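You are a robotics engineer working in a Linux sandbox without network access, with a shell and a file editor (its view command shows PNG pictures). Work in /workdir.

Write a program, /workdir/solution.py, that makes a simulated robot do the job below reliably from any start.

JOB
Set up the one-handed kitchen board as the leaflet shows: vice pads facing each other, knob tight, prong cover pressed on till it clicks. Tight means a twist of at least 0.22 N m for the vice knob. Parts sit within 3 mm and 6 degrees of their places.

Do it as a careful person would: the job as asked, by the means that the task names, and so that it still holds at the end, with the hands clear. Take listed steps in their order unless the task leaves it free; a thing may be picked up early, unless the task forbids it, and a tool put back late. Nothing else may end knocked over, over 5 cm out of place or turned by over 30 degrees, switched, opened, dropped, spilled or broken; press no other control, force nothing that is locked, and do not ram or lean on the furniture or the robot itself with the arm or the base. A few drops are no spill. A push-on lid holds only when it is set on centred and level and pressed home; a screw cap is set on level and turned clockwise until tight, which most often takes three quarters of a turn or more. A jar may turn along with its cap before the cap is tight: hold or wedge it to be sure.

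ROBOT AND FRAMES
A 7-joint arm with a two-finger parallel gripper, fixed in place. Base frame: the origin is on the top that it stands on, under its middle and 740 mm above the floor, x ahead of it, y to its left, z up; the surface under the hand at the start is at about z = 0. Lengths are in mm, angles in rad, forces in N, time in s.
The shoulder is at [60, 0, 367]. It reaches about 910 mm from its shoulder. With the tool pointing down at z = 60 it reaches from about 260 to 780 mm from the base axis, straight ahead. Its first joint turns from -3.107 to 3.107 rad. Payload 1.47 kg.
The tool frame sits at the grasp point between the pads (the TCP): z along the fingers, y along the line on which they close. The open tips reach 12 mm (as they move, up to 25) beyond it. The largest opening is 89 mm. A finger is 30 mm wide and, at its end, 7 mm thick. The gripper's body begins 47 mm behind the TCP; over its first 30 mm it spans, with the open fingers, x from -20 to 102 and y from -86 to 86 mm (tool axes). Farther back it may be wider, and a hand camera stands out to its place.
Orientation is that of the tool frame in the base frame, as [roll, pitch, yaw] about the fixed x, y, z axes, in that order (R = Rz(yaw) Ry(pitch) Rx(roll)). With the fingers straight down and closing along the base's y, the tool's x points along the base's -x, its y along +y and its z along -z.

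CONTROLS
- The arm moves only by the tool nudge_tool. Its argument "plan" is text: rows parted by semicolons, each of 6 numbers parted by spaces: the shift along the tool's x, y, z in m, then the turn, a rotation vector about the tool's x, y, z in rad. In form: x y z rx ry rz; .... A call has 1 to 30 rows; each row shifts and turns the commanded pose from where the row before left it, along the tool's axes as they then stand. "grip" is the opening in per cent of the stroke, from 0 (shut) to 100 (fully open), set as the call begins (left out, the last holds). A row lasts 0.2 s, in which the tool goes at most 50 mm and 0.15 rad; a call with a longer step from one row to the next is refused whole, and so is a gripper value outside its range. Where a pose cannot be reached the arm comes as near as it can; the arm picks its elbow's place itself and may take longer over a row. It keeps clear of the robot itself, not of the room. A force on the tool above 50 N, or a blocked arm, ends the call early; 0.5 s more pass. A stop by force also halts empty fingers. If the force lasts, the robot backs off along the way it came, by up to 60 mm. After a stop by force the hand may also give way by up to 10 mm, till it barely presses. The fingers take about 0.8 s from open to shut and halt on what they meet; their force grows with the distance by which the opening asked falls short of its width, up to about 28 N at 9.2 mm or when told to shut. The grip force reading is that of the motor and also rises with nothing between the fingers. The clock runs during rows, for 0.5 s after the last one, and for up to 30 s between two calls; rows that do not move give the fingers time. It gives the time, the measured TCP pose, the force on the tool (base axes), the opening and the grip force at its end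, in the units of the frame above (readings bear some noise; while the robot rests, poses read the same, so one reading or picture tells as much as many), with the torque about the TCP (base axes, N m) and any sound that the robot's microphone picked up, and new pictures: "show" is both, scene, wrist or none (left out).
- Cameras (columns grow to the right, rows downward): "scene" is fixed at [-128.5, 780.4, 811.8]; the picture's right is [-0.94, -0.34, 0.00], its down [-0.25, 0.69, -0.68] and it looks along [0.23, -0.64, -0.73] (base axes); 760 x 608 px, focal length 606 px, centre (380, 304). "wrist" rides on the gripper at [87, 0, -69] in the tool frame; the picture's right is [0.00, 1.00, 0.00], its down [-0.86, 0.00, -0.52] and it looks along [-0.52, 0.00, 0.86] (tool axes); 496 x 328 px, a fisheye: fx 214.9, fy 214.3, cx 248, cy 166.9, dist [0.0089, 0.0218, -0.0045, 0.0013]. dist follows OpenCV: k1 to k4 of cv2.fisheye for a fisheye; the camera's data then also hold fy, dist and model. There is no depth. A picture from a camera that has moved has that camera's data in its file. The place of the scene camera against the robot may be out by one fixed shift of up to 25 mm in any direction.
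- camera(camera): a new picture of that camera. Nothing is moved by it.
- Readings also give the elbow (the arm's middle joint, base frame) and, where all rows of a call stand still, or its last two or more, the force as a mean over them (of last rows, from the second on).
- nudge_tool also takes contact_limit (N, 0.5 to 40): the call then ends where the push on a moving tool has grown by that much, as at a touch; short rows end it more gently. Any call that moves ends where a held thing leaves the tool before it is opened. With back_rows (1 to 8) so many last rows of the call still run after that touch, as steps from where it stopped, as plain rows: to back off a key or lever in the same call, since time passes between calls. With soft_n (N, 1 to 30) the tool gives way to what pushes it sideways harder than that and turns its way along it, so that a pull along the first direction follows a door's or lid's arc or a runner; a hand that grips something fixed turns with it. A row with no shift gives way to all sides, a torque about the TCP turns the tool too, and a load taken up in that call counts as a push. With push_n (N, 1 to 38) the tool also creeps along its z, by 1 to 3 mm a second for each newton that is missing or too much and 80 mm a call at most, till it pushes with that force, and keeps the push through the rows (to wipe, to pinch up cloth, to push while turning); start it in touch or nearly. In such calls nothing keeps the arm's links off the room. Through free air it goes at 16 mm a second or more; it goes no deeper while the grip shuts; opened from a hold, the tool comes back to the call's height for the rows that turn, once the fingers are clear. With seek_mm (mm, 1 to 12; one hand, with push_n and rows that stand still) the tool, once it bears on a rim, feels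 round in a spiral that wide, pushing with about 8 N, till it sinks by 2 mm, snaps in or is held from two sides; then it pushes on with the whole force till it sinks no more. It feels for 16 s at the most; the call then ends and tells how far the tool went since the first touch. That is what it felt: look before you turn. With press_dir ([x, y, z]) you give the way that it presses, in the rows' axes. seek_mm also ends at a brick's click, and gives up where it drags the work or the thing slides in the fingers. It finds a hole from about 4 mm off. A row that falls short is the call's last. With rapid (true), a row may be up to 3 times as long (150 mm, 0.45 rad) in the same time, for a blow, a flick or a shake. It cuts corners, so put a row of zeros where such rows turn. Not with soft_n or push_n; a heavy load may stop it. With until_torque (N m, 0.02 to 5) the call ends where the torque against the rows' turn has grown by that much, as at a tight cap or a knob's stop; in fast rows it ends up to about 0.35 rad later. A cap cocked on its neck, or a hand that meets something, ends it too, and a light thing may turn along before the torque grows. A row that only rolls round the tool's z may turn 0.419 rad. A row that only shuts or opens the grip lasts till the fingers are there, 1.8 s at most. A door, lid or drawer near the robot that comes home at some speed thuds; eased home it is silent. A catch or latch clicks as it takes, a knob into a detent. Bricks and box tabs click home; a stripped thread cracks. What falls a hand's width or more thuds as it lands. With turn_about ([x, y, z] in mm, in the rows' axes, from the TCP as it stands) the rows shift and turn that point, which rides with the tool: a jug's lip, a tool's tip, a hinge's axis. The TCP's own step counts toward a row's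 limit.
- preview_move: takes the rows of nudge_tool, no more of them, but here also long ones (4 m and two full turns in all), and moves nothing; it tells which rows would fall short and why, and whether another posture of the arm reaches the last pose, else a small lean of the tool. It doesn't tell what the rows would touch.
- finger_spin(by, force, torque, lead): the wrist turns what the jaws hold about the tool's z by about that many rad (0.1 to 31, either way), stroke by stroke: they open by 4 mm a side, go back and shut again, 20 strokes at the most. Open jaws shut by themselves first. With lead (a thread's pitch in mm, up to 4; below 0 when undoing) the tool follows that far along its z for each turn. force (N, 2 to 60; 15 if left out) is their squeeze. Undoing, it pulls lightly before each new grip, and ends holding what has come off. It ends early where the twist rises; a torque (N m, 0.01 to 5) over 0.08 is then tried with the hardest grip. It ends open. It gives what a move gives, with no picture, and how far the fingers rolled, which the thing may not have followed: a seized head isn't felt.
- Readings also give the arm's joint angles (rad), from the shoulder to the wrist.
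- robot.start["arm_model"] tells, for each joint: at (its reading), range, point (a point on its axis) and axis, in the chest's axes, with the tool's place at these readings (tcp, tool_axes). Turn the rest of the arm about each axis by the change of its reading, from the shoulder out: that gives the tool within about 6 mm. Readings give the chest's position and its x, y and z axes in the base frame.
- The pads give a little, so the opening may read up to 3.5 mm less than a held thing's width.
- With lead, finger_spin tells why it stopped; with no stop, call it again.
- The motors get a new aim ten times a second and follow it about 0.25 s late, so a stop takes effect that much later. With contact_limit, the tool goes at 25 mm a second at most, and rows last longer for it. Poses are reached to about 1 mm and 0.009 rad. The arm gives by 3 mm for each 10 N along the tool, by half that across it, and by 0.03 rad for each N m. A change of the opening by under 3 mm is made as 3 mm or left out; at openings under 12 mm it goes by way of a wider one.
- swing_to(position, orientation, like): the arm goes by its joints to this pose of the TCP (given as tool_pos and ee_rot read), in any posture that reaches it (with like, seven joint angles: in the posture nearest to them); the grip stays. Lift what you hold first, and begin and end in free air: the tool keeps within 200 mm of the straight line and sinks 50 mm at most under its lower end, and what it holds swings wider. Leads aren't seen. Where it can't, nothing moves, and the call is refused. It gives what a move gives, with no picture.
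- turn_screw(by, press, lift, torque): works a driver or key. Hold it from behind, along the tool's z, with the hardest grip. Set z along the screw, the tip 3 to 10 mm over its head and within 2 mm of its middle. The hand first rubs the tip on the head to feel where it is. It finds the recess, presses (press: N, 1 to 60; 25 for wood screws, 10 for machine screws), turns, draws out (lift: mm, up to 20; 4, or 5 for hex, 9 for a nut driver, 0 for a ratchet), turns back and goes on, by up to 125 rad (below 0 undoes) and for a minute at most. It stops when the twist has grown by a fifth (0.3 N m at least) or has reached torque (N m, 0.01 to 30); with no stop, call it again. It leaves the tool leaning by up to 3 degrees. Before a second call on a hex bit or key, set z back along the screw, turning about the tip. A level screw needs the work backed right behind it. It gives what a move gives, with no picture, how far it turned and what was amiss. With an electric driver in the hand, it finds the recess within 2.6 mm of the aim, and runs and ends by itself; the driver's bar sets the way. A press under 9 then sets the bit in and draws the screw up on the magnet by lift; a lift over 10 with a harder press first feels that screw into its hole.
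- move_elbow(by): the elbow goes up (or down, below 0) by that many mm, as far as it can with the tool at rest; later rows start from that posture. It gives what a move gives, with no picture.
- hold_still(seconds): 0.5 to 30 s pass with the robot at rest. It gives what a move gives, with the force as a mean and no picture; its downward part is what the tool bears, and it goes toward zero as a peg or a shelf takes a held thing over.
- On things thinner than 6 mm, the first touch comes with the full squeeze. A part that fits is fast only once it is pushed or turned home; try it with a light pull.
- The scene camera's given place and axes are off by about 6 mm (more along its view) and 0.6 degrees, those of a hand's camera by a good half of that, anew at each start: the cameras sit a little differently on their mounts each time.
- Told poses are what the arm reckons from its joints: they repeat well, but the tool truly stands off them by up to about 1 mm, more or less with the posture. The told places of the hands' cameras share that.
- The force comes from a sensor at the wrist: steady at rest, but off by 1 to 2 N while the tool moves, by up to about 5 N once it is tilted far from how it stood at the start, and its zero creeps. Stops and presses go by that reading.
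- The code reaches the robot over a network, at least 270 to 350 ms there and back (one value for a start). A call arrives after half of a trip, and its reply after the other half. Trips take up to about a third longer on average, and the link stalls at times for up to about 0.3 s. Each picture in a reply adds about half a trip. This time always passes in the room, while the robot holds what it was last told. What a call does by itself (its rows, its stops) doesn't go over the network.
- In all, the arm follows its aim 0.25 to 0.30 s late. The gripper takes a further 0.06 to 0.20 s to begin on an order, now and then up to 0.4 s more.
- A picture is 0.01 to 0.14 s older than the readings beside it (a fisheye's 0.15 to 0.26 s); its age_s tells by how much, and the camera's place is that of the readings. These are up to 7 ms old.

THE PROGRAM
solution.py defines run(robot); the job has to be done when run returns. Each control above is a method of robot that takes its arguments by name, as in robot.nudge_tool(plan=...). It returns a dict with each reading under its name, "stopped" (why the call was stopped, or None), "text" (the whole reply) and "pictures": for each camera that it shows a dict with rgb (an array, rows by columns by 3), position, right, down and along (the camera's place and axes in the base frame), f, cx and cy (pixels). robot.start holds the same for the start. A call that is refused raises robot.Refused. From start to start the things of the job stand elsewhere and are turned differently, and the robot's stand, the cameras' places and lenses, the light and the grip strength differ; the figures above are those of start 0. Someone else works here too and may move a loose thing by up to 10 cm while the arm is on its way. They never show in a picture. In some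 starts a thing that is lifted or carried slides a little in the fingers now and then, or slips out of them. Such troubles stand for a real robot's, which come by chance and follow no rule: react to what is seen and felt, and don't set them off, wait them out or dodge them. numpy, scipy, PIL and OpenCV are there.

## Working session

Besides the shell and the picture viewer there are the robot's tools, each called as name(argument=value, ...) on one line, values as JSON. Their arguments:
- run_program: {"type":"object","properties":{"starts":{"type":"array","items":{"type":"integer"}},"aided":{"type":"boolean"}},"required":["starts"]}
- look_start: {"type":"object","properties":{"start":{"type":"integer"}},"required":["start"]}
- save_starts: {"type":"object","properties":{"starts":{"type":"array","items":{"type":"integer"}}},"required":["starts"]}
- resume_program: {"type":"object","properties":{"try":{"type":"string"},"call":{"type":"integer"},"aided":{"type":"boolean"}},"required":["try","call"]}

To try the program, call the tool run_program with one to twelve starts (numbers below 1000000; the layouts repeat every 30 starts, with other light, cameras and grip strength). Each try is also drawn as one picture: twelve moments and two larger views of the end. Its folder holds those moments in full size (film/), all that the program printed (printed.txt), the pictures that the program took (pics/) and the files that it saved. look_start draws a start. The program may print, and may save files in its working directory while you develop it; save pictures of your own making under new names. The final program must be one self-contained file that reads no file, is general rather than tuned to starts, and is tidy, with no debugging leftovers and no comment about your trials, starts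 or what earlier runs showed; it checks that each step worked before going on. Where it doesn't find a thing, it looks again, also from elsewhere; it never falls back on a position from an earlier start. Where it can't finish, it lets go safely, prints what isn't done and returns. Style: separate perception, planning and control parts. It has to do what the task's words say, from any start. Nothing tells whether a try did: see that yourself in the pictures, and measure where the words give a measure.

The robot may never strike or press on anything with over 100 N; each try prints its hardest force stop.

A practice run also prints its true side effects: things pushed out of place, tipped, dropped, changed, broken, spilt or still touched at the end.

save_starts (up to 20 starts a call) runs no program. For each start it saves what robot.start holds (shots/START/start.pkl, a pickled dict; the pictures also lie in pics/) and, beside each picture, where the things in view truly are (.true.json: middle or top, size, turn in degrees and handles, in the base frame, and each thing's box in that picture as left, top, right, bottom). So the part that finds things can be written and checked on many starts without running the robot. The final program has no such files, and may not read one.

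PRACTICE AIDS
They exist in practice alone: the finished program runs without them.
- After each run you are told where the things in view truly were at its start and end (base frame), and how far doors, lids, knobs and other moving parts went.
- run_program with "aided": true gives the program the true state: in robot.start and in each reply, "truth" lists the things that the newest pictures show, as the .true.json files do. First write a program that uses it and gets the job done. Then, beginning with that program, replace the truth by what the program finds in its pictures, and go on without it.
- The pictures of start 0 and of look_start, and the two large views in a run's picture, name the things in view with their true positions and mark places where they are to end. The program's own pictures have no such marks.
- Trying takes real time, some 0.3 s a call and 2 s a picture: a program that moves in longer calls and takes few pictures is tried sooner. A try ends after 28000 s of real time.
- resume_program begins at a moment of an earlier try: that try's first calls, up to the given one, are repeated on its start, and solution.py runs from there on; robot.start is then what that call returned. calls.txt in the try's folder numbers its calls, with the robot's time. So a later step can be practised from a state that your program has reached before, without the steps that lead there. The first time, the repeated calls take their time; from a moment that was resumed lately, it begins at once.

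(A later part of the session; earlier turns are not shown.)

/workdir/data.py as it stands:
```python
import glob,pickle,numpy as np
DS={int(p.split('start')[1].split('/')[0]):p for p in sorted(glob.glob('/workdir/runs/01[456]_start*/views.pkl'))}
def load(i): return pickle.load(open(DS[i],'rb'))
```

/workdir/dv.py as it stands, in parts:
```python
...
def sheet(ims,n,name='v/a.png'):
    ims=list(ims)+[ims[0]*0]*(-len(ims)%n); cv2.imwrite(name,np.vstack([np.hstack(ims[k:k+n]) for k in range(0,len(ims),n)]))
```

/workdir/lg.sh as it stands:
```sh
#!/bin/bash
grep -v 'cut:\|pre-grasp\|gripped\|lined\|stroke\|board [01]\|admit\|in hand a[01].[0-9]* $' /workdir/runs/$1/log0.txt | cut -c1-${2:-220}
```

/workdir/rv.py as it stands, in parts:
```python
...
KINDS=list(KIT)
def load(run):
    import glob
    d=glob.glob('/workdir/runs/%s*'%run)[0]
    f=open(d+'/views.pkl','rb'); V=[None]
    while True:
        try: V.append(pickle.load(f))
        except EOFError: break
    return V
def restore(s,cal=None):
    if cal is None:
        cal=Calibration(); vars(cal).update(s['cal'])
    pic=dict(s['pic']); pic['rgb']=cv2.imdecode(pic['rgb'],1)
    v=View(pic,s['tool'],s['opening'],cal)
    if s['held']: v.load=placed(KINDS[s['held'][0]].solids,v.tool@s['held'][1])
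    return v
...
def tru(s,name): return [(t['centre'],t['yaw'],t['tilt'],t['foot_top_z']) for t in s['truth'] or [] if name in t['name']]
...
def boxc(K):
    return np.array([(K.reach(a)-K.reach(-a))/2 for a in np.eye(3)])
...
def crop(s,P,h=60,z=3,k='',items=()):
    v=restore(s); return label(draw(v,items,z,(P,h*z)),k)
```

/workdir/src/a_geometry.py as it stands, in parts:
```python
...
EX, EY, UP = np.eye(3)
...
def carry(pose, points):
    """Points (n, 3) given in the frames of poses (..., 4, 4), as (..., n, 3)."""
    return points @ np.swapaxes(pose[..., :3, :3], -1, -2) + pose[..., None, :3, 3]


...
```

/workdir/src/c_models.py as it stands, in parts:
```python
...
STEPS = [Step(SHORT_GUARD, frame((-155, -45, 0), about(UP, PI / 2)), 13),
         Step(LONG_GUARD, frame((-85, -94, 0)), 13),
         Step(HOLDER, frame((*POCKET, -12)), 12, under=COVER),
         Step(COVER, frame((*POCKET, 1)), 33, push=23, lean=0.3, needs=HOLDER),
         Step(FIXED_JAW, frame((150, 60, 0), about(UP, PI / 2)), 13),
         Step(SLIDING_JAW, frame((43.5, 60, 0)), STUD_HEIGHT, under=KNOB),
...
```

```bash
cd /workdir && cat > q.py <<'E'
from rv import *
V=load('025_start14')
for k in range(44,96):
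    s=V[k]; v=restore(s)
    T=tru(s,'long bread')
    est=''
    if s['held']:
        K=KINDS[s['held'][0]];P=v.tool@s['held'][1]; est='HELD c %s long axis %s'%(carry(P,boxc(K)[None])[0].round(1),P[:3,0].round(3))
    print(k,v.tool[:3,3].round(),'op %.0f'%s['opening'],T,est)
E
OMP_NUM_THREADS=1 python q.py
```

```text
44 [213. 225. 124.] op 89 [([203.0, 177.0, 34.0], 80.0, 90, [28.0, 40.0])] 
45 [229. 175. 125.] op 89 [([203.0, 177.0, 34.0], 80.0, 90, [28.0, 40.0])] 
46 [180. 221. 126.] op 89 [([203.0, 177.0, 34.0], 80.0, 90, [28.0, 40.0])] 
47 [199. 194. 112.] op 29 [([203.0, 177.0, 34.0], 80.0, 90, [28.0, 40.0])] 
48 [ 84. 535. 159.] op 20 [([81.0, 560.0, 143.0], -113.0, 90, [83.0, 203.0])] HELD c [ 68.4 556.4 143.8] long axis [ 0.004  0.002 -1.   ]
49 [ 103. -394.  117.] op 20 [([89.0, -377.0, 91.0], -68.0, 90, [83.0, 100.0])] HELD c [ 102.8 -376.1   90.5] long axis [-0.383  0.924 -0.002]
50 [ 104. -395.  116.] op 20 [([90.0, -377.0, 91.0], -68.0, 90, [83.0, 100.0])] HELD c [ 102.9 -375.1   89.6] long axis [-0.384  0.923 -0.002]
51 [ 100. -383.  104.] op 88 [([90.0, -378.0, 6.0], -68.0, 90, [0.0, 12.0])] 
52 [  96. -376.  104.] op 88 [([90.0, -378.0, 6.0], -68.0, 90, [0.0, 12.0])] 
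53 [ 174. -352.  135.] op 88 [([90.0, -378.0, 6.0], -68.0, 90, [0.0, 12.0])] 
54 [ 102. -391.  112.] op 29 [([90.0, -378.0, 6.0], -68.0, 90, [0.0, 12.0])] 
55 [  96. -382.  104.] op 89 [([13.0, -336.0, 6.0], -68.0, 90, [0.0, 12.0])] 
56 [  91. -375.  104.] op 89 [([13.0, -336.0, 6.0], -68.0, 90, [0.0, 12.0])] 
57 [ 170. -351.  134.] op 89 [([13.0, -336.0, 6.0], -68.0, 90, [0.0, 12.0])] 
58 [  20. -338.  104.] op 89 [([13.0, -336.0, 6.0], -68.0, 90, [0.0, 12.0])] 
59 [  13. -334.  104.] op 89 [([13.0, -336.0, 6.0], -68.0, 90, [0.0, 12.0])] 
60 [  19. -332.  104.] op 89 [([13.0, -336.0, 6.0], -68.0, 90, [0.0, 12.0])] 
61 [  24. -348.  112.] op 29 [([13.0, -336.0, 6.0], -68.0, 90, [0.0, 12.0])] 
62 [ 96. 566. 159.] op 20 [([69.0, 560.0, 141.0], 51.0, 90, [81.0, 201.0])] HELD c [ 70.6 562.1 144.3] long axis [-0.004  0.002  1.   ]
63 [ 108. -396.  118.] op 20 [([94.0, -381.0, 91.0], -67.0, 90, [84.0, 99.0])] HELD c [  93.6 -379.4   89.7] long axis [ 0.384 -0.923 -0.   ]
64 [ 107. -395.  117.] op 20 [([94.0, -381.0, 90.0], -67.0, 90, [84.0, 96.0])] HELD c [  93.5 -380.1   89.8] long axis [ 0.385 -0.923  0.   ]
65 [  99. -382.  104.] op 89 [([94.0, -380.0, 6.0], -67.0, 90, [0.0, 12.0])] 
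66 [  95. -374.  104.] op 89 [([94.0, -380.0, 6.0], -67.0, 90, [0.0, 12.0])] 
67 [ 174. -351.  134.] op 89 [([94.0, -380.0, 6.0], -67.0, 90, [0.0, 12.0])] 
68 [ 106. -393.  112.] op 29 [([94.0, -380.0, 6.0], -67.0, 90, [0.0, 12.0])] 
69 [ 96. 565. 159.] op 20 [([70.0, 561.0, 141.0], 108.0, 90, [80.0, 201.0])] HELD c [ 70.3 561.8 143.7] long axis [-0.003 -0.002  1.   ]
70 [ 107. -394.  117.] op 20 [([93.0, -379.0, 88.0], -67.0, 90, [81.0, 96.0])] HELD c [  93.2 -379.1   90. ] long axis [ 0.384 -0.923 -0.005]
71 [ 108. -397.  118.] op 20 [([94.0, -380.0, 90.0], -67.0, 90, [83.0, 96.0])] HELD c [  93.6 -379.6   90.2] long axis [ 0.384 -0.923 -0.003]
72 [  99. -382.  104.] op 89 [([94.0, -380.0, 6.0], -68.0, 90, [0.0, 12.0])] 
73 [  95. -375.  104.] op 89 [([94.0, -380.0, 6.0], -68.0, 90, [0.0, 12.0])] 
74 [ 173. -351.  135.] op 89 [([94.0, -380.0, 6.0], -68.0, 90, [0.0, 12.0])] 
75 [ 106. -393.  112.] op 29 [([94.0, -380.0, 6.0], -68.0, 90, [0.0, 12.0])] 
76 [ 96. 566. 160.] op 20 [([67.0, 560.0, 143.0], 22.0, 90, [82.0, 203.0])] HELD c [ 70.9 562.5 144.4] long axis [ 0.001 -0.002  1.   ]
77 [ 106. -394.  116.] op 20 [([92.0, -378.0, 85.0], -67.0, 90, [72.0, 97.0])] HELD c [  93.3 -379.9   89.7] long axis [ 0.383 -0.924 -0.001]
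78 [ 96. 566. 164.] op 20 [([66.0, 560.0, 143.0], 22.0, 90, [83.0, 204.0])] HELD c [ 70.1 562.6 144.3] long axis [-0.003 -0.002  1.   ]
79 [ 70. 555. 158.] op 89 [([101.0, 550.0, 17.0], 39.0, 180, [0.0, 33.0])] 
80 [104. 574. 152.] op 89 [([101.0, 550.0, 17.0], 39.0, 180, [0.0, 33.0])] 
81 [106. 543. 152.] op 89 [([101.0, 550.0, 17.0], 39.0, 180, [0.0, 33.0])] 
82 [104. 550. 110.] op 89 [([101.0, 550.0, 17.0], 39.0, 180, [0.0, 33.0])] 
83 [ 98. 554. 109.] op 89 [([101.0, 550.0, 17.0], 39.0, 180, [0.0, 33.0])] 
84 [ 87. 516. 102.] op 89 [([101.0, 550.0, 17.0], 39.0, 180, [0.0, 33.0])] 
85 [104. 553. 113.] op 20 [([101.0, 550.0, 17.0], 39.0, 180, [0.0, 33.0])] 
86 [  77. -451.  194.] op 89 [([60.0, -463.0, 6.0], -114.0, 90, [0.0, 12.0])] 
87 [ 205. -358.  163.] op 89 [([60.0, -463.0, 6.0], -114.0, 90, [0.0, 12.0])] 
88 [  59. -466.  104.] op 89 [([60.0, -463.0, 6.0], -114.0, 90, [0.0, 12.0])] 
89 [  52. -462.  104.] op 89 [([60.0, -463.0, 6.0], -114.0, 90, [0.0, 12.0])] 
90 [  59. -460.  104.] op 89 [([60.0, -463.0, 6.0], -114.0, 90, [0.0, 12.0])] 
91 [  49. -476.  112.] op 28 [([60.0, -463.0, 6.0], -114.0, 90, [0.0, 12.0])] 
92 [ 83. 536. 159.] op 20 [([68.0, 555.0, 140.0], 118.0, 90, [80.0, 200.0])] HELD c [ 67.2 555.8 143.5] long axis [ 0.002 -0.002 -1.   ]
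93 [ 104. -394.  115.] op 20 [([103.0, -374.0, 91.0], -67.0, 90, [83.0, 98.0])] HELD c [ 103.3 -375.2   89.6] long axis [-0.385  0.923  0.002]
94 [407. 499. 112.] op 89 [([102.0, -375.0, 6.0], -67.0, 90, [0.0, 12.0])] 
95 [408. 490. 112.] op 89 [([102.0, -375.0, 6.0], -67.0, 90, [0.0, 12.0])] 
```

```bash
cd /workdir && cat dv.py | head -60; ./lg.sh 025_start25 200 | grep -n 'prong cover' | head -3; ./lg.sh 025_start25 200 | sed -n '/step prong cover/,/step fixed/p' | head -90
```

```text
import glob,time,sys
for f in sorted(glob.glob('/workdir/src/*.py')): exec(compile(open(f).read(),f,'exec'))
from data import *
from util import L
np.set_printoptions(suppress=True,precision=3,linewidth=200)
def mkview(r,cal): return View(r['pictures']['wrist'],frame(r['tool_pos'],Rotation.from_euler('xyz',r['ee_rot']).as_matrix()),min(r['grip_width'],88.7),cal)
def tboard(T):
    B=[t for t in T if 'board' in t['name']][0]; return frame((*B['centre'][:2],28),about(UP,np.radians(B['yaw'])))
def draw(view,items,s=3,crop=None,occ=(),reach=2,wire=()):
    im=np.clip(view.rgb[...,::-1]*255,0,255).astype(np.uint8); im=cv2.resize(im,None,fx=s,fy=s,interpolation=cv2.INTER_CUBIC)
    for solids in items:
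        e=Edges(solids,view,occ,reach)
        for p,w,m in zip(view.project(e.points),e.weights,e.misses):
            cv2.circle(im,tuple(((p+.5)*s-.5).round().astype(int).tolist()),1,(0,255,0) if w>.3 and abs(m)<.6 else (255,0,255) if w>.3 else (255,255,0),-1)
    for so in wire:
        for p in view.project(so.edges(2/view.scale(so.pose[:3,3]),view.eye)[0]): cv2.circle(im,tuple(((p+.5)*s-.5).round().astype(int).tolist()),0,(0,255,255),-1)
    if crop is not None:
        c=((view.project(np.array(crop[0],float))+.5)*s).astype(int); h=crop[1]
        im=cv2.copyMakeBorder(im,h,h,h,h,0); c=np.clip(c,0,[496*s,328*s]); im=im[c[1]:c[1]+2*h,c[0]:c[0]+2*h]
    return im
def sheet(ims,n,name='v/a.png'):
    ims=list(ims)+[ims[0]*0]*(-len(ims)%n); cv2.imwrite(name,np.vstack([np.hstack(ims[k:k+n]) for k in range(0,len(ims),n)]))
17: 176   389  44 ==== step prong cover
147:1320  2940 212 ==== step prong cover
236:2150  4798 322 LOST prong cover 25.2 [  85.4 -487.6  110.3]
 176   389  44 ==== step prong cover
 188   417  47 plan True c2.1 w48 [653 184  27] tilt0 [ 375 -113   56] tilt0
 208   463  50    touch [ 0.88  -0.685  5.159  0.001 -0.003  0.005] [-0.6  0.   2.5] False
 223   491  52    touch [ 1.03  -0.529 17.193 -0.003 -0.008  0.002] [-4.   1.  -3.1] False
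 224   508  52    seek 16.992881596973447 s: [-0.319, 0.22, -0.019, 2.735, 0.012, 0.171, 0.136] elbow: [169.1, -37.1, 642.0] joints allow a turn about the tool's z of: [3.84, -4.014] the tool went sin
 229   516  53    in hand a0.73 [-0.23   0.046 -2.373  0.    -0.022  0.   ]
 240   537  55    touch [ 0.923 -0.311 19.148  0.001 -0.004 -0.002] [1.2 0.3 2.2] False
 241   545  55    seek 19.048454541397874 t the tool's z of: [4.014, -3.84] the tool went since the first touch: [-0.4, -1.0, 0.2] chest position: [-0.0, 0.1, 367.1] chest axes: [[1.0, 0.0, 0.0], [0.0
 257   572  57    touch [ 1.001 -0.218 19.174  0.002 -0.     0.   ] [-1.2  0.7  3. ] False
 259   591  57    seek 18.873671951083978 : [-0.363, 0.216, 0.019, 2.763, -0.01, 0.113, -0.115] elbow: [167.1, -39.6, 642.1] joints allow a turn about the tool's z of: [4.014, -3.84] the tool went sin
 263   597  57 SETBACK the part does not go in
 267   605  58    in hand a0.87 [-0.555  0.088  2.8   -0.    -0.02  -0.   ]
 275   622  59    touch [ 0.359  0.352  3.403 -0.002  0.001 -0.002] [-0.3  0.6  0.9] False
 286   646  62 plan True c2.1 w48 [665 -49  27] tilt0 [ 374 -112   56] tilt0
 307   690  65    touch [ 0.275  0.105 19.4   -0.001  0.003  0.002] [-0.3 -0.1  0.6] False
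 322   716  67    touch [ 0.2   -0.212 17.863  0.     0.001  0.002] [-0.4  0.2  0.7] False
 323   734  67    seek 17.262952678523305 [-0.295, 0.218, -0.037, 2.745, 0.052, 0.154, 0.099] elbow: [169.1, -34.7, 642.0] joints allow a turn about the tool's z of: [3.84, -4.014] the tool went since
 330   744  68    in hand a0.71 [-0.281 -0.029 -1.472 -0.    -0.014 -0.   ]
 343   768  70    touch [ 0.913 -0.11  18.124  0.003 -0.004 -0.002] [-0.6 -0.3  2. ] False
 344   776  70    seek 18.523591532922772 t the tool's z of: [3.84, -4.014] the tool went since the first touch: [-0.8, -1.6, 0.3] chest position: [-0.0, 0.1, 367.1] chest axes: [[1.0, 0.0, 0.0], [0.0
 364   810  72    touch [ 1.464 -0.46  15.038  0.002 -0.016  0.003] [-1.   0.6  4.7] False
 366   818  72    seek 15.137645595846962 ut the tool's z of: [3.665, -4.189] the tool went since the first touch: [0.5, 0.8, 0.3] chest position: [-0.0, 0.1, 367.1] chest axes: [[1.0, 0.0, 0.0], [0.0
 368   822  72 SETBACK the part does not go in
 372   831  73    in hand a0.86 [-0.764  0.11  -3.89  -0.001 -0.028 -0.   ]
 372   831  73    free_hand: the part cannot be laid down as it is held
 372   831  73    free_hand: the part cannot be laid down as it is held
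 389   879  76 plan True c2.1 w48 [650 -36  27] tilt0 [ 375 -114   56] tilt0
 410   925  79    touch [ 0.258  0.142 18.597  0.004 -0.008  0.001] [0.  0.6 3.1] False
 427   953  81    touch [ 0.636  0.429 18.218  0.001 -0.     0.001] [0.1 0.5 2.2] False
 428   961  81    seek 18.51767222032224 t the tool's z of: [3.84, -4.014] the tool went since the first touch: [-0.3, -0.7, 0.2] chest position: [-0.0, 0.1, 367.1] chest axes: [[1.0, 0.0, 0.0], [0.0,
 444   989  83    touch [ 0.926  0.207 18.221 -0.004  0.003 -0.003] [0.1 0.4 2.7] False
 446   997  83    seek 18.620539686083788 ut the tool's z of: [3.665, -4.189] the tool went since the first touch: [0.3, 0.7, 0.2] chest position: [-0.0, 0.1, 367.1] chest axes: [[1.0, 0.0, 0.0], [0.0
 462  1024  85    touch [ 1.025 -0.107 18.702  0.001 -0.004 -0.003] [-0.2 -0.5  2.8] False
 464  1043  85    seek 17.902230491069325  [-0.358, 0.22, 0.003, 2.731, -0.035, 0.176, 0.213] elbow: [168.0, -39.9, 641.9] joints allow a turn about the tool's z of: [3.665, -4.189] the tool went sinc
 466  1047  85 SETBACK the part does not go in
 476  1069  86    touch [ 0.647  0.311  0.515 -0.001  0.    -0.002] [-0.3  0.4  0.6] False
 487  1094  89 plan True c2.1 w48 [649 -36  27] tilt0 [ 374 -115   56] tilt0
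 514  1149  92    touch [ 2.061 -0.525 13.17   0.002 -0.002 -0.001] [-1.1 -0.1  3.1] False
 519  1157  93    in hand a0.60 [-0.799  0.03  -5.854 -0.    -0.019 -0.   ]
 528  1176  95    touch [ 1.005  0.055 18.868  0.005 -0.002  0.001] [-0.3  0.9  3.2] False
 530  1185  95    seek 18.96835959551617 out the tool's z of: [4.014, -3.84] the tool went since the first touch: [1.2, 0.2, 0.2] chest position: [-0.0, 0.1, 367.1] chest axes: [[1.0, 0.0, 0.0], [0.0,
 546  1213  97    touch [ 1.266 -0.137 18.857 -0.002  0.001  0.002] [-0.1 -0.3  2.4] False
 547  1221  97    seek 18.85685950748399 t the tool's z of: [4.014, -3.84] the tool went since the first touch: [-0.3, -0.7, 0.2] chest position: [-0.0, 0.1, 367.1] chest axes: [[1.0, 0.0, 0.0], [0.0,
 563  1249  99    touch [ 1.037  0.164 18.719  0.    -0.002  0.003] [-0.6  0.1  2.7] False
 565  1256  99    seek 19.318565577132503 out the tool's z of: [4.014, -3.84] the tool went since the first touch: [0.2, 0.8, 0.2] chest position: [-0.0, 0.1, 367.1] chest axes: [[1.0, 0.0, 0.0], [0.0
 567  1260  99 SETBACK the part does not go in
 568  1261  99    free_hand: the part cannot be laid down as it is held
 568  1261  99    free_hand: the part cannot be laid down as it is held
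 583  1301 102 plan True c2.1 w48 [650 -40  27] tilt0 [ 375 -116   56] tilt0
 608  1354 105    touch [ 1.288 -0.199 17.889 -0.003 -0.001  0.   ] [ 1.5 -0.2  2.1] False
 623  1381 107    touch [ 1.615 -0.008 18.044  0.001 -0.005 -0.   ] [ 1.8 -0.1  1.2] False
 624  1389 107    seek 18.243709392242863 ut the tool's z of: [3.84, -4.014] the tool went since the first touch: [0.0, -0.6, 0.2] chest position: [-0.0, 0.1, 367.1] chest axes: [[1.0, 0.0, 0.0], [0.0
 640  1417 109    touch [ 1.457 -0.203 18.117 -0.001 -0.007  0.001] [1.6 0.2 2.4] False
 641  1434 109    seek 17.61719394852411  [-0.332, 0.23, -0.014, 2.704, 0.066, 0.222, 0.138] elbow: [171.0, -38.8, 639.9] joints allow a turn about the tool's z of: [3.665, -4.189] the tool went since
 658  1463 111    touch [ 0.79  -0.617 18.257  0.005 -0.012  0.005] [ 1.6 -0.4  2. ] False
 659  1471 111    seek 18.356988698525406 t the tool's z of: [3.84, -4.014] the tool went since the first touch: [-0.6, -1.8, 0.4] chest position: [-0.0, 0.1, 367.1] chest axes: [[1.0, 0.0, 0.0], [0.0
 661  1475 111 SETBACK the part does not go in
 671  1496 112    touch [ 0.515 -0.287  0.093 -0.     0.     0.005] [ 0.1 -0.1  0.6] False
 684  1527 115 plan True c2.1 w48 [650 -39  27] tilt0 [ 375 -116   56] tilt0
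 706  1575 118    touch [ 1.495 -0.633 13.811  0.001 -0.004 -0.003] [-0.2  1.   3.7] False
 711  1582 119    in hand a0.57 [-0.844 -0.011 -5.435 -0.001 -0.019 -0.   ]
 711  1582 119 SETBACK the part cannot be fitted as it is held
 711  1582 119    free_hand: the part cannot be laid down as it is held
 711  1582 119    free_hand: the part cannot be laid down as it is held
 727  1627 122 plan True c2.1 w48 [451 340  27] tilt0 [ 375 -117   56] tilt0
 752  1675 125    touch [ 1.167 -0.036 18.426 -0.002  0.    -0.003] [1.5 0.1 2. ] False
 765  1699 127    touch [ 1.151  0.124 18.389 -0.003 -0.004  0.005] [ 0.1 -0.2  2.6] False
 767  1718 127    seek 18.38850457817327  [-0.325, 0.222, -0.03, 2.733, 0.019, 0.171, 0.166] elbow: [168.9, -37.9, 640.9] joints allow a turn about the tool's z of: [3.665, -4.189] the tool went since
 787  1753 129    touch [ 1.179 -0.337 14.367 -0.001 -0.006  0.002] [0.5 0.  3.7] False
 789  1771 129    seek 14.06680496243031 : [-0.319, 0.248, -0.033, 2.7, 0.051, 0.204, 0.164] elbow: [176.2, -40.0, 638.0] joints allow a turn about the tool's z of: [3.665, -4.189] the tool went since
 795  1780 130    in hand a0.51 [-0.648 -0.012 -4.725 -0.001 -0.011 -0.   ]
 795  1780 130 SETBACK the part cannot be fitted as it is held
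 795  1780 130    free_hand: the part cannot be laid down as it is held
 795  1780 130    free_hand: the part cannot be laid down as it is held
 810  1820 133 plan True c2.1 w48 [670 -27  27] tilt0 [ 375 -120   56] tilt0
 833  1870 136    touch [ 1.977 -0.528 13.399  0.    -0.011  0.004] [0.8 0.  3.7] False
 838  1878 137    in hand a0.54 [-0.888 -0.026 -5.781 -0.001 -0.025 -0.   ]
 838  1878 137 SETBACK the part cannot be fitted as it is held
 838  1878 137    free_hand: the part cannot be laid down as it is held
 838  1878 137    free_hand: the part cannot be laid down as it is held
 853  1918 140 plan True c2.1 w48 [668 -30  27] tilt0 [ 375 -120   56] tilt0
 880  1974 143    touch [ 0.352  0.922 17.866 -0.004 -0.002  0.004] [-0.6  0.6  2.8] False
 896  2001 145    touch [ 0.67   0.34  17.915  0.006  0.005 -0.001] [-0.9  0.5  2. ] False
 897  2008 145    seek 18.215481778220763 t the tool's z of: [3.665, -4.189] the tool went since the first touch: [-0.1, 1.0, 0.3] chest position: [-0.0, 0.1, 367.1] chest axes: [[1.0, 0.0, 0.0], [0.0
 910  2032 147    touch [ 0.835  0.288 18.198  0.007  0.002 -0.002] [0.2 2.6 2.3] False
 911  2050 147    seek 18.298306492510264  [-0.218, 0.223, -0.124, 2.71, -0.051, 0.215, 0.265] elbow: [172.0, -31.0, 640.8] joints allow a turn about the tool's z of: [3.665, -4.189] the tool went sin
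 929  2080 149    touch [ 0.388  0.115 18.214 -0.     0.     0.004] [-0.1  0.2  1.9] False
 930  2086 149    seek 18.21388575148643 ut the tool's z of: [3.665, -4.189] the tool went since the first touch: [0.6, 1.2, 0.1] chest position: [-0.0, 0.1, 367.1] chest axes: [[1.0, 0.0, 0.0], [0.0,
 932  2090 149 SETBACK the part does not go in
 944  2114 150    touch [ 0.817  0.486  0.408  0.004 -0.     0.001] [0.2 0.  1.8] False
```

```bash
cd /workdir && cat > q.py <<'E'
from rv import *
V=load('025_start19')
for k in (40,41,42,43,47,48,49,50,298,299,300,301,302,303,304):
    s=V[k]; v=restore(s)
    print(k,v.tool[:3,3].round(),'op %.0f'%s['opening'],tru(s,'holder'))
P=(V[41]['board']@STEPS[2].seat)[:3,3]+20*UP
print(P)
ims=[crop(V[k],P,50,3,k) for k in (42,43,48,49,50,51)]
V=load('025_start25')
P=(V[41]['board']@STEPS[2].seat)[:3,3]+20*UP
print(P)
for k in range(36,75):
    s=V[k]; v=restore(s)
    print(k,v.tool[:3,3].round(),'op %.0f'%s['opening'],tru(s,'holder'),tru(s,'cover'))
sheet(ims,3)
E
OMP_NUM_THREADS=1 python q.py
```

```text
40 [106. 265. 107.] op 49 [([105.0, 266.0, 23.0], 100.0, 0, [0.0, 45.0])]
41 [344. 234. 123.] op 40 [([345.0, 235.0, 106.0], 25.0, 0, [84.0, 129.0])]
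42 [398. 249. 194.] op 89 [([341.0, 235.0, 45.0], 25.0, 40, [11.0, 79.0])]
43 [245. 299. 164.] op 89 [([341.0, 235.0, 45.0], 25.0, 40, [11.0, 79.0])]
47 [355. 439. 188.] op 89 [([341.0, 235.0, 45.0], 25.0, 40, [11.0, 79.0])]
48 [348. 244. 146.] op 89 [([341.0, 235.0, 45.0], 25.0, 40, [11.0, 79.0])]
49 [362. 206. 139.] op 89 [([341.0, 235.0, 45.0], 25.0, 40, [11.0, 79.0])]
50 [330. 208. 139.] op 89 [([341.0, 235.0, 45.0], 25.0, 40, [11.0, 79.0])]
298 [349. 243. 146.] op 89 [([341.0, 235.0, 45.0], 25.0, 40, [11.0, 79.0])]
299 [363. 205. 139.] op 89 [([341.0, 235.0, 45.0], 25.0, 40, [11.0, 79.0])]
300 [313. 250. 139.] op 89 [([341.0, 235.0, 45.0], 25.0, 40, [11.0, 79.0])]
301 [348. 234. 107.] op 49 [([341.0, 235.0, 45.0], 25.0, 40, [11.0, 79.0])]
302 [349. 231. 140.] op 89 [([341.0, 236.0, 43.0], 23.0, 16, [13.0, 72.0])]
303 [338. 268. 133.] op 89 [([341.0, 236.0, 43.0], 23.0, 16, [13.0, 72.0])]
304 [313. 248. 132.] op 89 [([341.0, 236.0, 43.0], 23.0, 16, [13.0, 72.0])]
[344.607 233.835  35.826]
[ 375.168 -112.681   36.366]
36 [294. -32. 129.] op 21 [([545.0, 240.0, 23.0], -9.0, 0, [0.0, 45.0])] [([653.0, 183.0, 19.0], -100.0, 0, [0.0, 37.0])]
37 [546. 238. 112.] op 89 [([545.0, 240.0, 23.0], -9.0, 0, [0.0, 45.0])] [([653.0, 183.0, 19.0], -100.0, 0, [0.0, 37.0])]
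38 [542. 245. 111.] op 89 [([545.0, 240.0, 23.0], -9.0, 0, [0.0, 45.0])] [([653.0, 183.0, 19.0], -100.0, 0, [0.0, 37.0])]
39 [509. 227. 104.] op 89 [([545.0, 240.0, 23.0], -9.0, 0, [0.0, 45.0])] [([653.0, 183.0, 19.0], -100.0, 0, [0.0, 37.0])]
40 [545. 241. 107.] op 49 [([545.0, 240.0, 23.0], -9.0, 0, [0.0, 45.0])] [([653.0, 183.0, 19.0], -100.0, 0, [0.0, 37.0])]
41 [ 376. -113.  123.] op 40 [([375.0, -113.0, 106.0], -24.0, 0, [83.0, 128.0])] [([653.0, 183.0, 19.0], -100.0, 0, [0.0, 37.0])]
42 [ 374. -113.   73.] op 40 [([374.0, -113.0, 56.0], -24.0, 0, [33.0, 78.0])] [([653.0, 183.0, 19.0], -100.0, 0, [0.0, 37.0])]
43 [ 375. -113.  107.] op 49 [([374.0, -113.0, 39.0], -24.0, 0, [16.0, 61.0])] [([653.0, 183.0, 19.0], -100.0, 0, [0.0, 37.0])]
44 [391. -79. 121.] op 49 [([374.0, -113.0, 39.0], -24.0, 0, [16.0, 61.0])] [([653.0, 183.0, 19.0], -100.0, 0, [0.0, 37.0])]
45 [656. 187. 117.] op 88 [([374.0, -113.0, 39.0], -24.0, 0, [16.0, 61.0])] [([653.0, 183.0, 19.0], -100.0, 0, [0.0, 37.0])]
46 [667. 150. 109.] op 88 [([374.0, -113.0, 39.0], -24.0, 0, [16.0, 61.0])] [([653.0, 183.0, 19.0], -100.0, 0, [0.0, 37.0])]
47 [619. 170. 109.] op 88 [([374.0, -113.0, 39.0], -24.0, 0, [16.0, 61.0])] [([653.0, 183.0, 19.0], -100.0, 0, [0.0, 37.0])]
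48 [653. 184. 105.] op 56 [([374.0, -113.0, 39.0], -24.0, 0, [16.0, 61.0])] [([653.0, 183.0, 19.0], -100.0, 0, [0.0, 37.0])]
49 [ 375. -113.  111.] op 47 [([374.0, -113.0, 39.0], -24.0, 0, [16.0, 61.0])] [([375.0, -113.0, 102.0], -41.0, 0, [84.0, 121.0])]
50 [ 375. -113.   95.] op 47 [([374.0, -113.0, 39.0], -24.0, 0, [16.0, 61.0])] [([375.0, -113.0, 86.0], -41.0, 0, [67.0, 105.0])]
51 [ 375. -112.  112.] op 47 [([374.0, -112.0, 88.0], -24.0, 1, [65.0, 111.0])] [([377.0, -114.0, 104.0], -40.0, 14, [79.0, 128.0])]
52 [ 376. -114.   95.] op 47 [([382.0, -111.0, 44.0], 24.0, 56, [12.0, 75.0])] [([378.0, -115.0, 87.0], -41.0, 13, [63.0, 112.0])]
53 [ 375. -113.  111.] op 47 [([382.0, -111.0, 40.0], 88.0, 84, [11.0, 69.0])] [([376.0, -114.0, 104.0], -40.0, 5, [84.0, 125.0])]
54 [ 374. -112.  109.] op 47 [([382.0, -111.0, 40.0], 88.0, 84, [11.0, 69.0])] [([375.0, -112.0, 102.0], -26.0, 4, [82.0, 122.0])]
55 [ 374. -112.   93.] op 47 [([382.0, -111.0, 40.0], 88.0, 84, [11.0, 69.0])] [([375.0, -112.0, 86.0], -26.0, 4, [65.0, 106.0])]
56 [ 374. -112.  108.] op 47 [([382.0, -111.0, 39.0], 93.0, 86, [11.0, 68.0])] [([375.0, -112.0, 102.0], -25.0, 4, [81.0, 122.0])]
57 [ 373. -111.   93.] op 47 [([382.0, -111.0, 39.0], 93.0, 86, [11.0, 68.0])] [([375.0, -112.0, 86.0], -25.0, 4, [66.0, 106.0])]
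58 [666. -49. 109.] op 47 [([382.0, -112.0, 41.0], 78.0, 73, [7.0, 74.0])] [([665.0, -50.0, 98.0], -161.0, 6, [77.0, 120.0])]
59 [666. -49. 112.] op 47 [([382.0, -112.0, 41.0], 78.0, 73, [7.0, 74.0])] [([665.0, -50.0, 101.0], -146.0, 5, [80.0, 122.0])]
60 [663. -52. 120.] op 89 [([382.0, -112.0, 41.0], 78.0, 73, [7.0, 74.0])] [([665.0, -50.0, 19.0], -146.0, 0, [0.0, 37.0])]
61 [670. -48. 119.] op 89 [([382.0, -112.0, 41.0], 78.0, 73, [7.0, 74.0])] [([665.0, -50.0, 19.0], -146.0, 0, [0.0, 37.0])]
62 [652. -15. 112.] op 89 [([382.0, -112.0, 41.0], 78.0, 73, [7.0, 74.0])] [([665.0, -50.0, 19.0], -146.0, 0, [0.0, 37.0])]
63 [665. -49. 105.] op 57 [([382.0, -112.0, 41.0], 78.0, 73, [7.0, 74.0])] [([665.0, -50.0, 19.0], -146.0, 0, [0.0, 37.0])]
64 [ 375. -112.  112.] op 47 [([382.0, -112.0, 41.0], 78.0, 73, [7.0, 74.0])] [([375.0, -113.0, 102.0], 65.0, 1, [83.0, 121.0])]
65 [ 375. -112.   94.] op 47 [([382.0, -112.0, 41.0], 78.0, 73, [7.0, 74.0])] [([375.0, -113.0, 85.0], 65.0, 1, [66.0, 104.0])]
66 [ 374. -112.  111.] op 47 [([382.0, -111.0, 40.0], 87.0, 83, [9.0, 70.0])] [([374.0, -112.0, 102.0], 65.0, 1, [83.0, 121.0])]
67 [ 374. -112.   94.] op 47 [([382.0, -111.0, 40.0], 87.0, 83, [9.0, 70.0])] [([374.0, -112.0, 85.0], 65.0, 1, [66.0, 104.0])]
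68 [ 374. -112.  111.] op 47 [([383.0, -110.0, 39.0], 100.0, 81, [8.0, 70.0])] [([374.0, -112.0, 103.0], 66.0, 2, [84.0, 122.0])]
69 [ 374. -113.  109.] op 47 [([383.0, -110.0, 39.0], 100.0, 81, [8.0, 70.0])] [([375.0, -113.0, 102.0], 65.0, 1, [83.0, 121.0])]
70 [ 374. -112.   93.] op 47 [([383.0, -110.0, 39.0], 100.0, 81, [8.0, 70.0])] [([375.0, -113.0, 86.0], 66.0, 1, [67.0, 104.0])]
71 [ 375. -114.  109.] op 47 [([382.0, -111.0, 39.0], 105.0, 83, [9.0, 69.0])] [([375.0, -114.0, 102.0], 66.0, 1, [83.0, 121.0])]
72 [ 374. -115.   94.] op 47 [([382.0, -111.0, 39.0], 105.0, 83, [9.0, 69.0])] [([374.0, -115.0, 86.0], 66.0, 1, [67.0, 105.0])]
73 [649. -37. 109.] op 47 [([383.0, -111.0, 39.0], 105.0, 85, [9.0, 68.0])] [([649.0, -37.0, 105.0], -113.0, 3, [86.0, 125.0])]
74 [646. -39. 120.] op 88 [([383.0, -111.0, 39.0], 105.0, 85, [9.0, 68.0])] [([650.0, -37.0, 19.0], -60.0, 0, [0.0, 37.0])]
```

```bash
cd /workdir && grep 'prong h' runs/025_start19/log1.txt | sed -n 1,14p | cut -c1-330; grep 'admit prong h' runs/025_start19/log0.txt | head -5; grep -h 'admit' runs/02[35]_start*/log0.txt | awk '{for(i=1;i<=NF;i++) if($i ~ /^q[0-9-]/){q=substr($i,2); a=substr($(i+1),2); p=substr($(i+2),2)}; if (p>3000) print $5,$6, q+a}' | sort -k3 -n | awk '{k=$1" "$2; n[k]++; v[k]=v[k]" "$3} END{for(k in v) print k, n[k], substr(v[k],1,90)}'
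```

```text
  46    90  19    prong h up[ 1. -0. -0.] q0.38 a0.73 p2317 | prong h up[-0. -0.  1.] q0.69 a0.69 p2551 | prong h up[ 1. -0.  0.] q0.39 a0.72 p2316 | prong h up[ 1. -0.  0.] q0.33 a0.73 p2317 | prong h up[ 1. -0. -0.] q0.33 a0.72 p2317 | prong h up[-0. -0. -1.] q0.21 a0.42 p2984 |
 139   313  39    prong h up[-0.  0.  1.] q0.67 a0.81 p5610 | prong h up[ 0. -0.  1.] q0.75 a0.81 p5591 | prong h up[ 1. -0. -0.] q0.20 a0.70 p5182 | prong h up[ 1. -0.  0.] q0.27 a0.68 p5574 | prong h up[ 1. -0.  0.] q0.23 a0.69 p5603 | prong h up[1. 0. 0.] q0.16 a0.76 p4889 | prong h up[-0. -0. -1.] q0.09 a0.33 p6786 |
 161   359  43    prong h up[ 0. -0.  1.] q0.30 a0.50 p1988 | prong h up[ 1. -0.  0.] q0.18 a0.49 p1781 | prong h up[ 1. -0. -0.] q0.18 a0.49 p1781 | prong h up[1. 0. 0.] q0.21 a0.47 p1676 | prong h up[ 1. -0. -0.] q0.19 a0.47 p1676 | prong h up[ 0.  0. -1.] q0.12 a0.08 p2184 |
 165   368  45    prong h up[ 0. -0.  1.] q0.27 a0.48 p1492 | prong h up[1. 0. 0.] q0.23 a0.49 p1420 | prong h up[ 1. -0. -0.] q0.31 a0.47 p1396 | prong h up[ 1. -0. -0.] q0.18 a0.45 p1358 | prong h up[1. 0. 0.] q0.28 a0.49 p1393 | prong h up[ 0. -0. -1.] q0.19 a0.16 p1659 |
 172   380  47    prong h up[ 1. -0.  0.] q0.39 a0.66 p790 | prong h up[ 0. -0.  1.] q0.39 a0.62 p811 | prong h up[ 1. -0. -0.] q0.39 a0.65 p772 | prong h up[ 1. -0. -0.] q0.39 a0.66 p775 | prong h up[ 1. -0.  0.] q0.39 a0.66 p789 | prong h up[ 0.  0. -1.] q0.10 a0.26 p383 |
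 180   395  50    prong h up[1. 0. 0.] q0.04 a0.65 p4528 | prong h up[ 0. -0.  1.] q0.21 a0.46 p5591 | prong h up[ 1. -0.  0.] q0.10 a0.38 p5250 | prong h up[ 1. -0. -0.] q0.18 a0.39 p5456 | prong h up[1. 0. 0.] q0.10 a0.44 p5146 | prong h up[ 1. -0. -0.] q0.12 a0.42 p5215 | prong h up[-0. -0. -1.] q0.03 a-0.01 p6483 |
 180   395  50    prong h up[ 0. -0.  1.] q0.22 a0.46 p5592 | prong h up[ 1. -0. -0.] q0.13 a0.40 p5091 | prong h up[ 1. -0. -0.] q0.17 a0.39 p5454 | prong h up[ 1.  0. -0.] q0.16 a0.40 p5510 | prong h up[ 1.  0. -0.] q0.13 a0.47 p5294 | prong h up[-0. -0. -1.] q0.02 a-0.01 p6482 |
 187   410  52    prong h up[ 0. -0.  1.] q0.33 a0.56 p2011 | prong h up[ 1.  0. -0.] q0.26 a0.48 p2081 | prong h up[ 1. -0.  0.] q0.26 a0.48 p2081 | prong h up[1. 0. 0.] q0.12 a0.52 p1689 | prong h up[1. 0. 0.] q0.13 a0.50 p1686 | prong h up[-0. -0. -1.] q0.04 a0.10 p2232 |
 195   426  55    prong h up[-0.1 -0.1  1. ] q0.07 a0.64 p5544 | prong h up[-0.  0.  1.] q0.19 a0.51 p5865 | prong h up[ 1. -0.  0.] q0.11 a0.44 p5622 | prong h up[ 1. -0. -0.] q0.14 a0.46 p5301 | prong h up[ 1. -0. -0.] q0.13 a0.40 p5612 | prong h up[1. 0. 0.] q0.14 a0.46 p5301 | prong h up[ 0.  0. -1.] q0.03 a-0.01 p6660 |
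 195   426  55    prong h up[-0.  0.  1.] q0.19 a0.51 p5865 | prong h up[ 1. -0. -0.] q0.14 a0.45 p5695 | prong h up[1. 0. 0.] q0.12 a0.43 p5535 | prong h up[ 1. -0. -0.] q0.14 a0.46 p5301 | prong h up[ 1. -0. -0.] q0.09 a0.43 p5619 | prong h up[ 0.  0. -1.] q0.03 a-0.01 p6660 |
 201   439  57    prong h up[-0.  0.  1.] q0.23 a0.54 p2001 | prong h up[ 1. -0. -0.] q0.31 a0.46 p1881 | prong h up[1. 0. 0.] q0.29 a0.50 p1748 | prong h up[ 1.  0. -0.] q0.17 a0.47 p1786 | prong h up[ 1. -0.  0.] q0.19 a0.37 p1649 | prong h up[ 0.  0. -1.] q0.11 a0.09 p2184 |
 205   447  59    prong h up[ 0. -0.  1.] q0.33 a0.38 p1305 | prong h up[ 1. -0.  0.] q0.24 a0.33 p1112 | prong h up[ 1. -0. -0.] q0.23 a0.40 p1235 | prong h up[ 1. -0.  0.] q0.26 a0.40 p1270 | prong h up[ 1. -0. -0.] q0.27 a0.40 p1270 | prong h up[ 0.  0. -1.] q0.14 a0.03 p1449 |
 212   461  61    prong h up[ 1.  0. -0.] q0.31 a0.64 p814 | prong h up[ 1. -0.  0.] q0.36 a0.69 p765 | prong h up[ 1. -0.  0.] q0.35 a0.68 p763 | prong h up[ 0. -0.  1.] q0.45 a0.64 p744 | prong h up[ 1. -0. -0.] q0.33 a0.64 p813 | prong h up[-0.  0. -1.] q0.10 a0.35 p357 |
 222   479  64    prong h up[ 0.3 -0.   0.9] q0.22 a0.63 p5509 | prong h up[-0. -0.  1.] q0.31 a0.51 p5862 | prong h up[ 1.  0. -0.] q0.15 a0.43 p5406 | prong h up[1. 0. 0.] q0.13 a0.44 p5615 | prong h up[ 1. -0.  0.] q0.20 a0.42 p5434 | prong h up[ 1. -0.  0.] q0.18 a0.43 p5684 | prong h up[-0. -0. -1.] q0.02 a-0.01 p6757 |
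  46    90  19 admit prong holder [104.3 265.   13.5] [-0. -0.  1.] q0.69 a0.69 p2551
 139   313  39 admit prong holder [104.7 265.   13.8] [ 0. -0.  1.] q0.75 a0.81 p5591
 172   380  47 admit prong holder [346.5 239.5  48. ] [ 1. -0.  0.] q0.39 a0.66 p790
 187   410  52 admit prong holder [346.  230.3  41.5] [ 0. -0.  1.] q0.33 a0.56 p2011
 212   461  61 admit prong holder [341.3 232.5  41.5] [ 0. -0.  1.] q0.45 a0.64 p744
jar peg 93  1.32 1.44 1.51 1.53 1.54 1.54 1.54 1.57 1.57 1.58 1.59 1.59 1.6 1.6 1.6 1.63 1.64 1.64 1.
prong cover 39  1.57 1.67 1.69 1.73 1.73 1.74 1.74 1.75 1.75 1.76 1.76 1.77 1.77 1.77 1.78 1.79 1.8 1.8 1
vice knob 31  1.16 1.2 1.24 1.24 1.26 1.3 1.34 1.35 1.42 1.43 1.43 1.43 1.46 1.46 1.48 1.48 1.48 1.48 1
long bread 43  1.61 1.65 1.65 1.65 1.68 1.68 1.69 1.7 1.71 1.73 1.75 1.76 1.77 1.78 1.79 1.79 1.79 1.8 1
prong holder 61  0.86 0.96 1 1 1.01 1.02 1.02 1.03 1.05 1.05 1.05 1.06 1.08 1.08 1.08 1.08 1.08 1.08 1.08 
parts block 20  1.51 1.52 1.62 1.65 1.7 1.71 1.76 1.78 1.8 1.8 1.81 1.83 1.86 1.86 1.88 1.88 1.89 1.9 1.9
sliding vice 15  1.35 1.41 1.53 1.6 1.61 1.63 1.63 1.63 1.72 1.73 1.73 1.77 1.78 1.78 1.82
short bread 38  1.51 1.58 1.65 1.69 1.69 1.71 1.73 1.74 1.75 1.75 1.75 1.76 1.76 1.77 1.79 1.79 1.8 1.81 
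fixed vice 8  1.46 1.51 1.56 1.57 1.71 1.76 1.79 1.79
```

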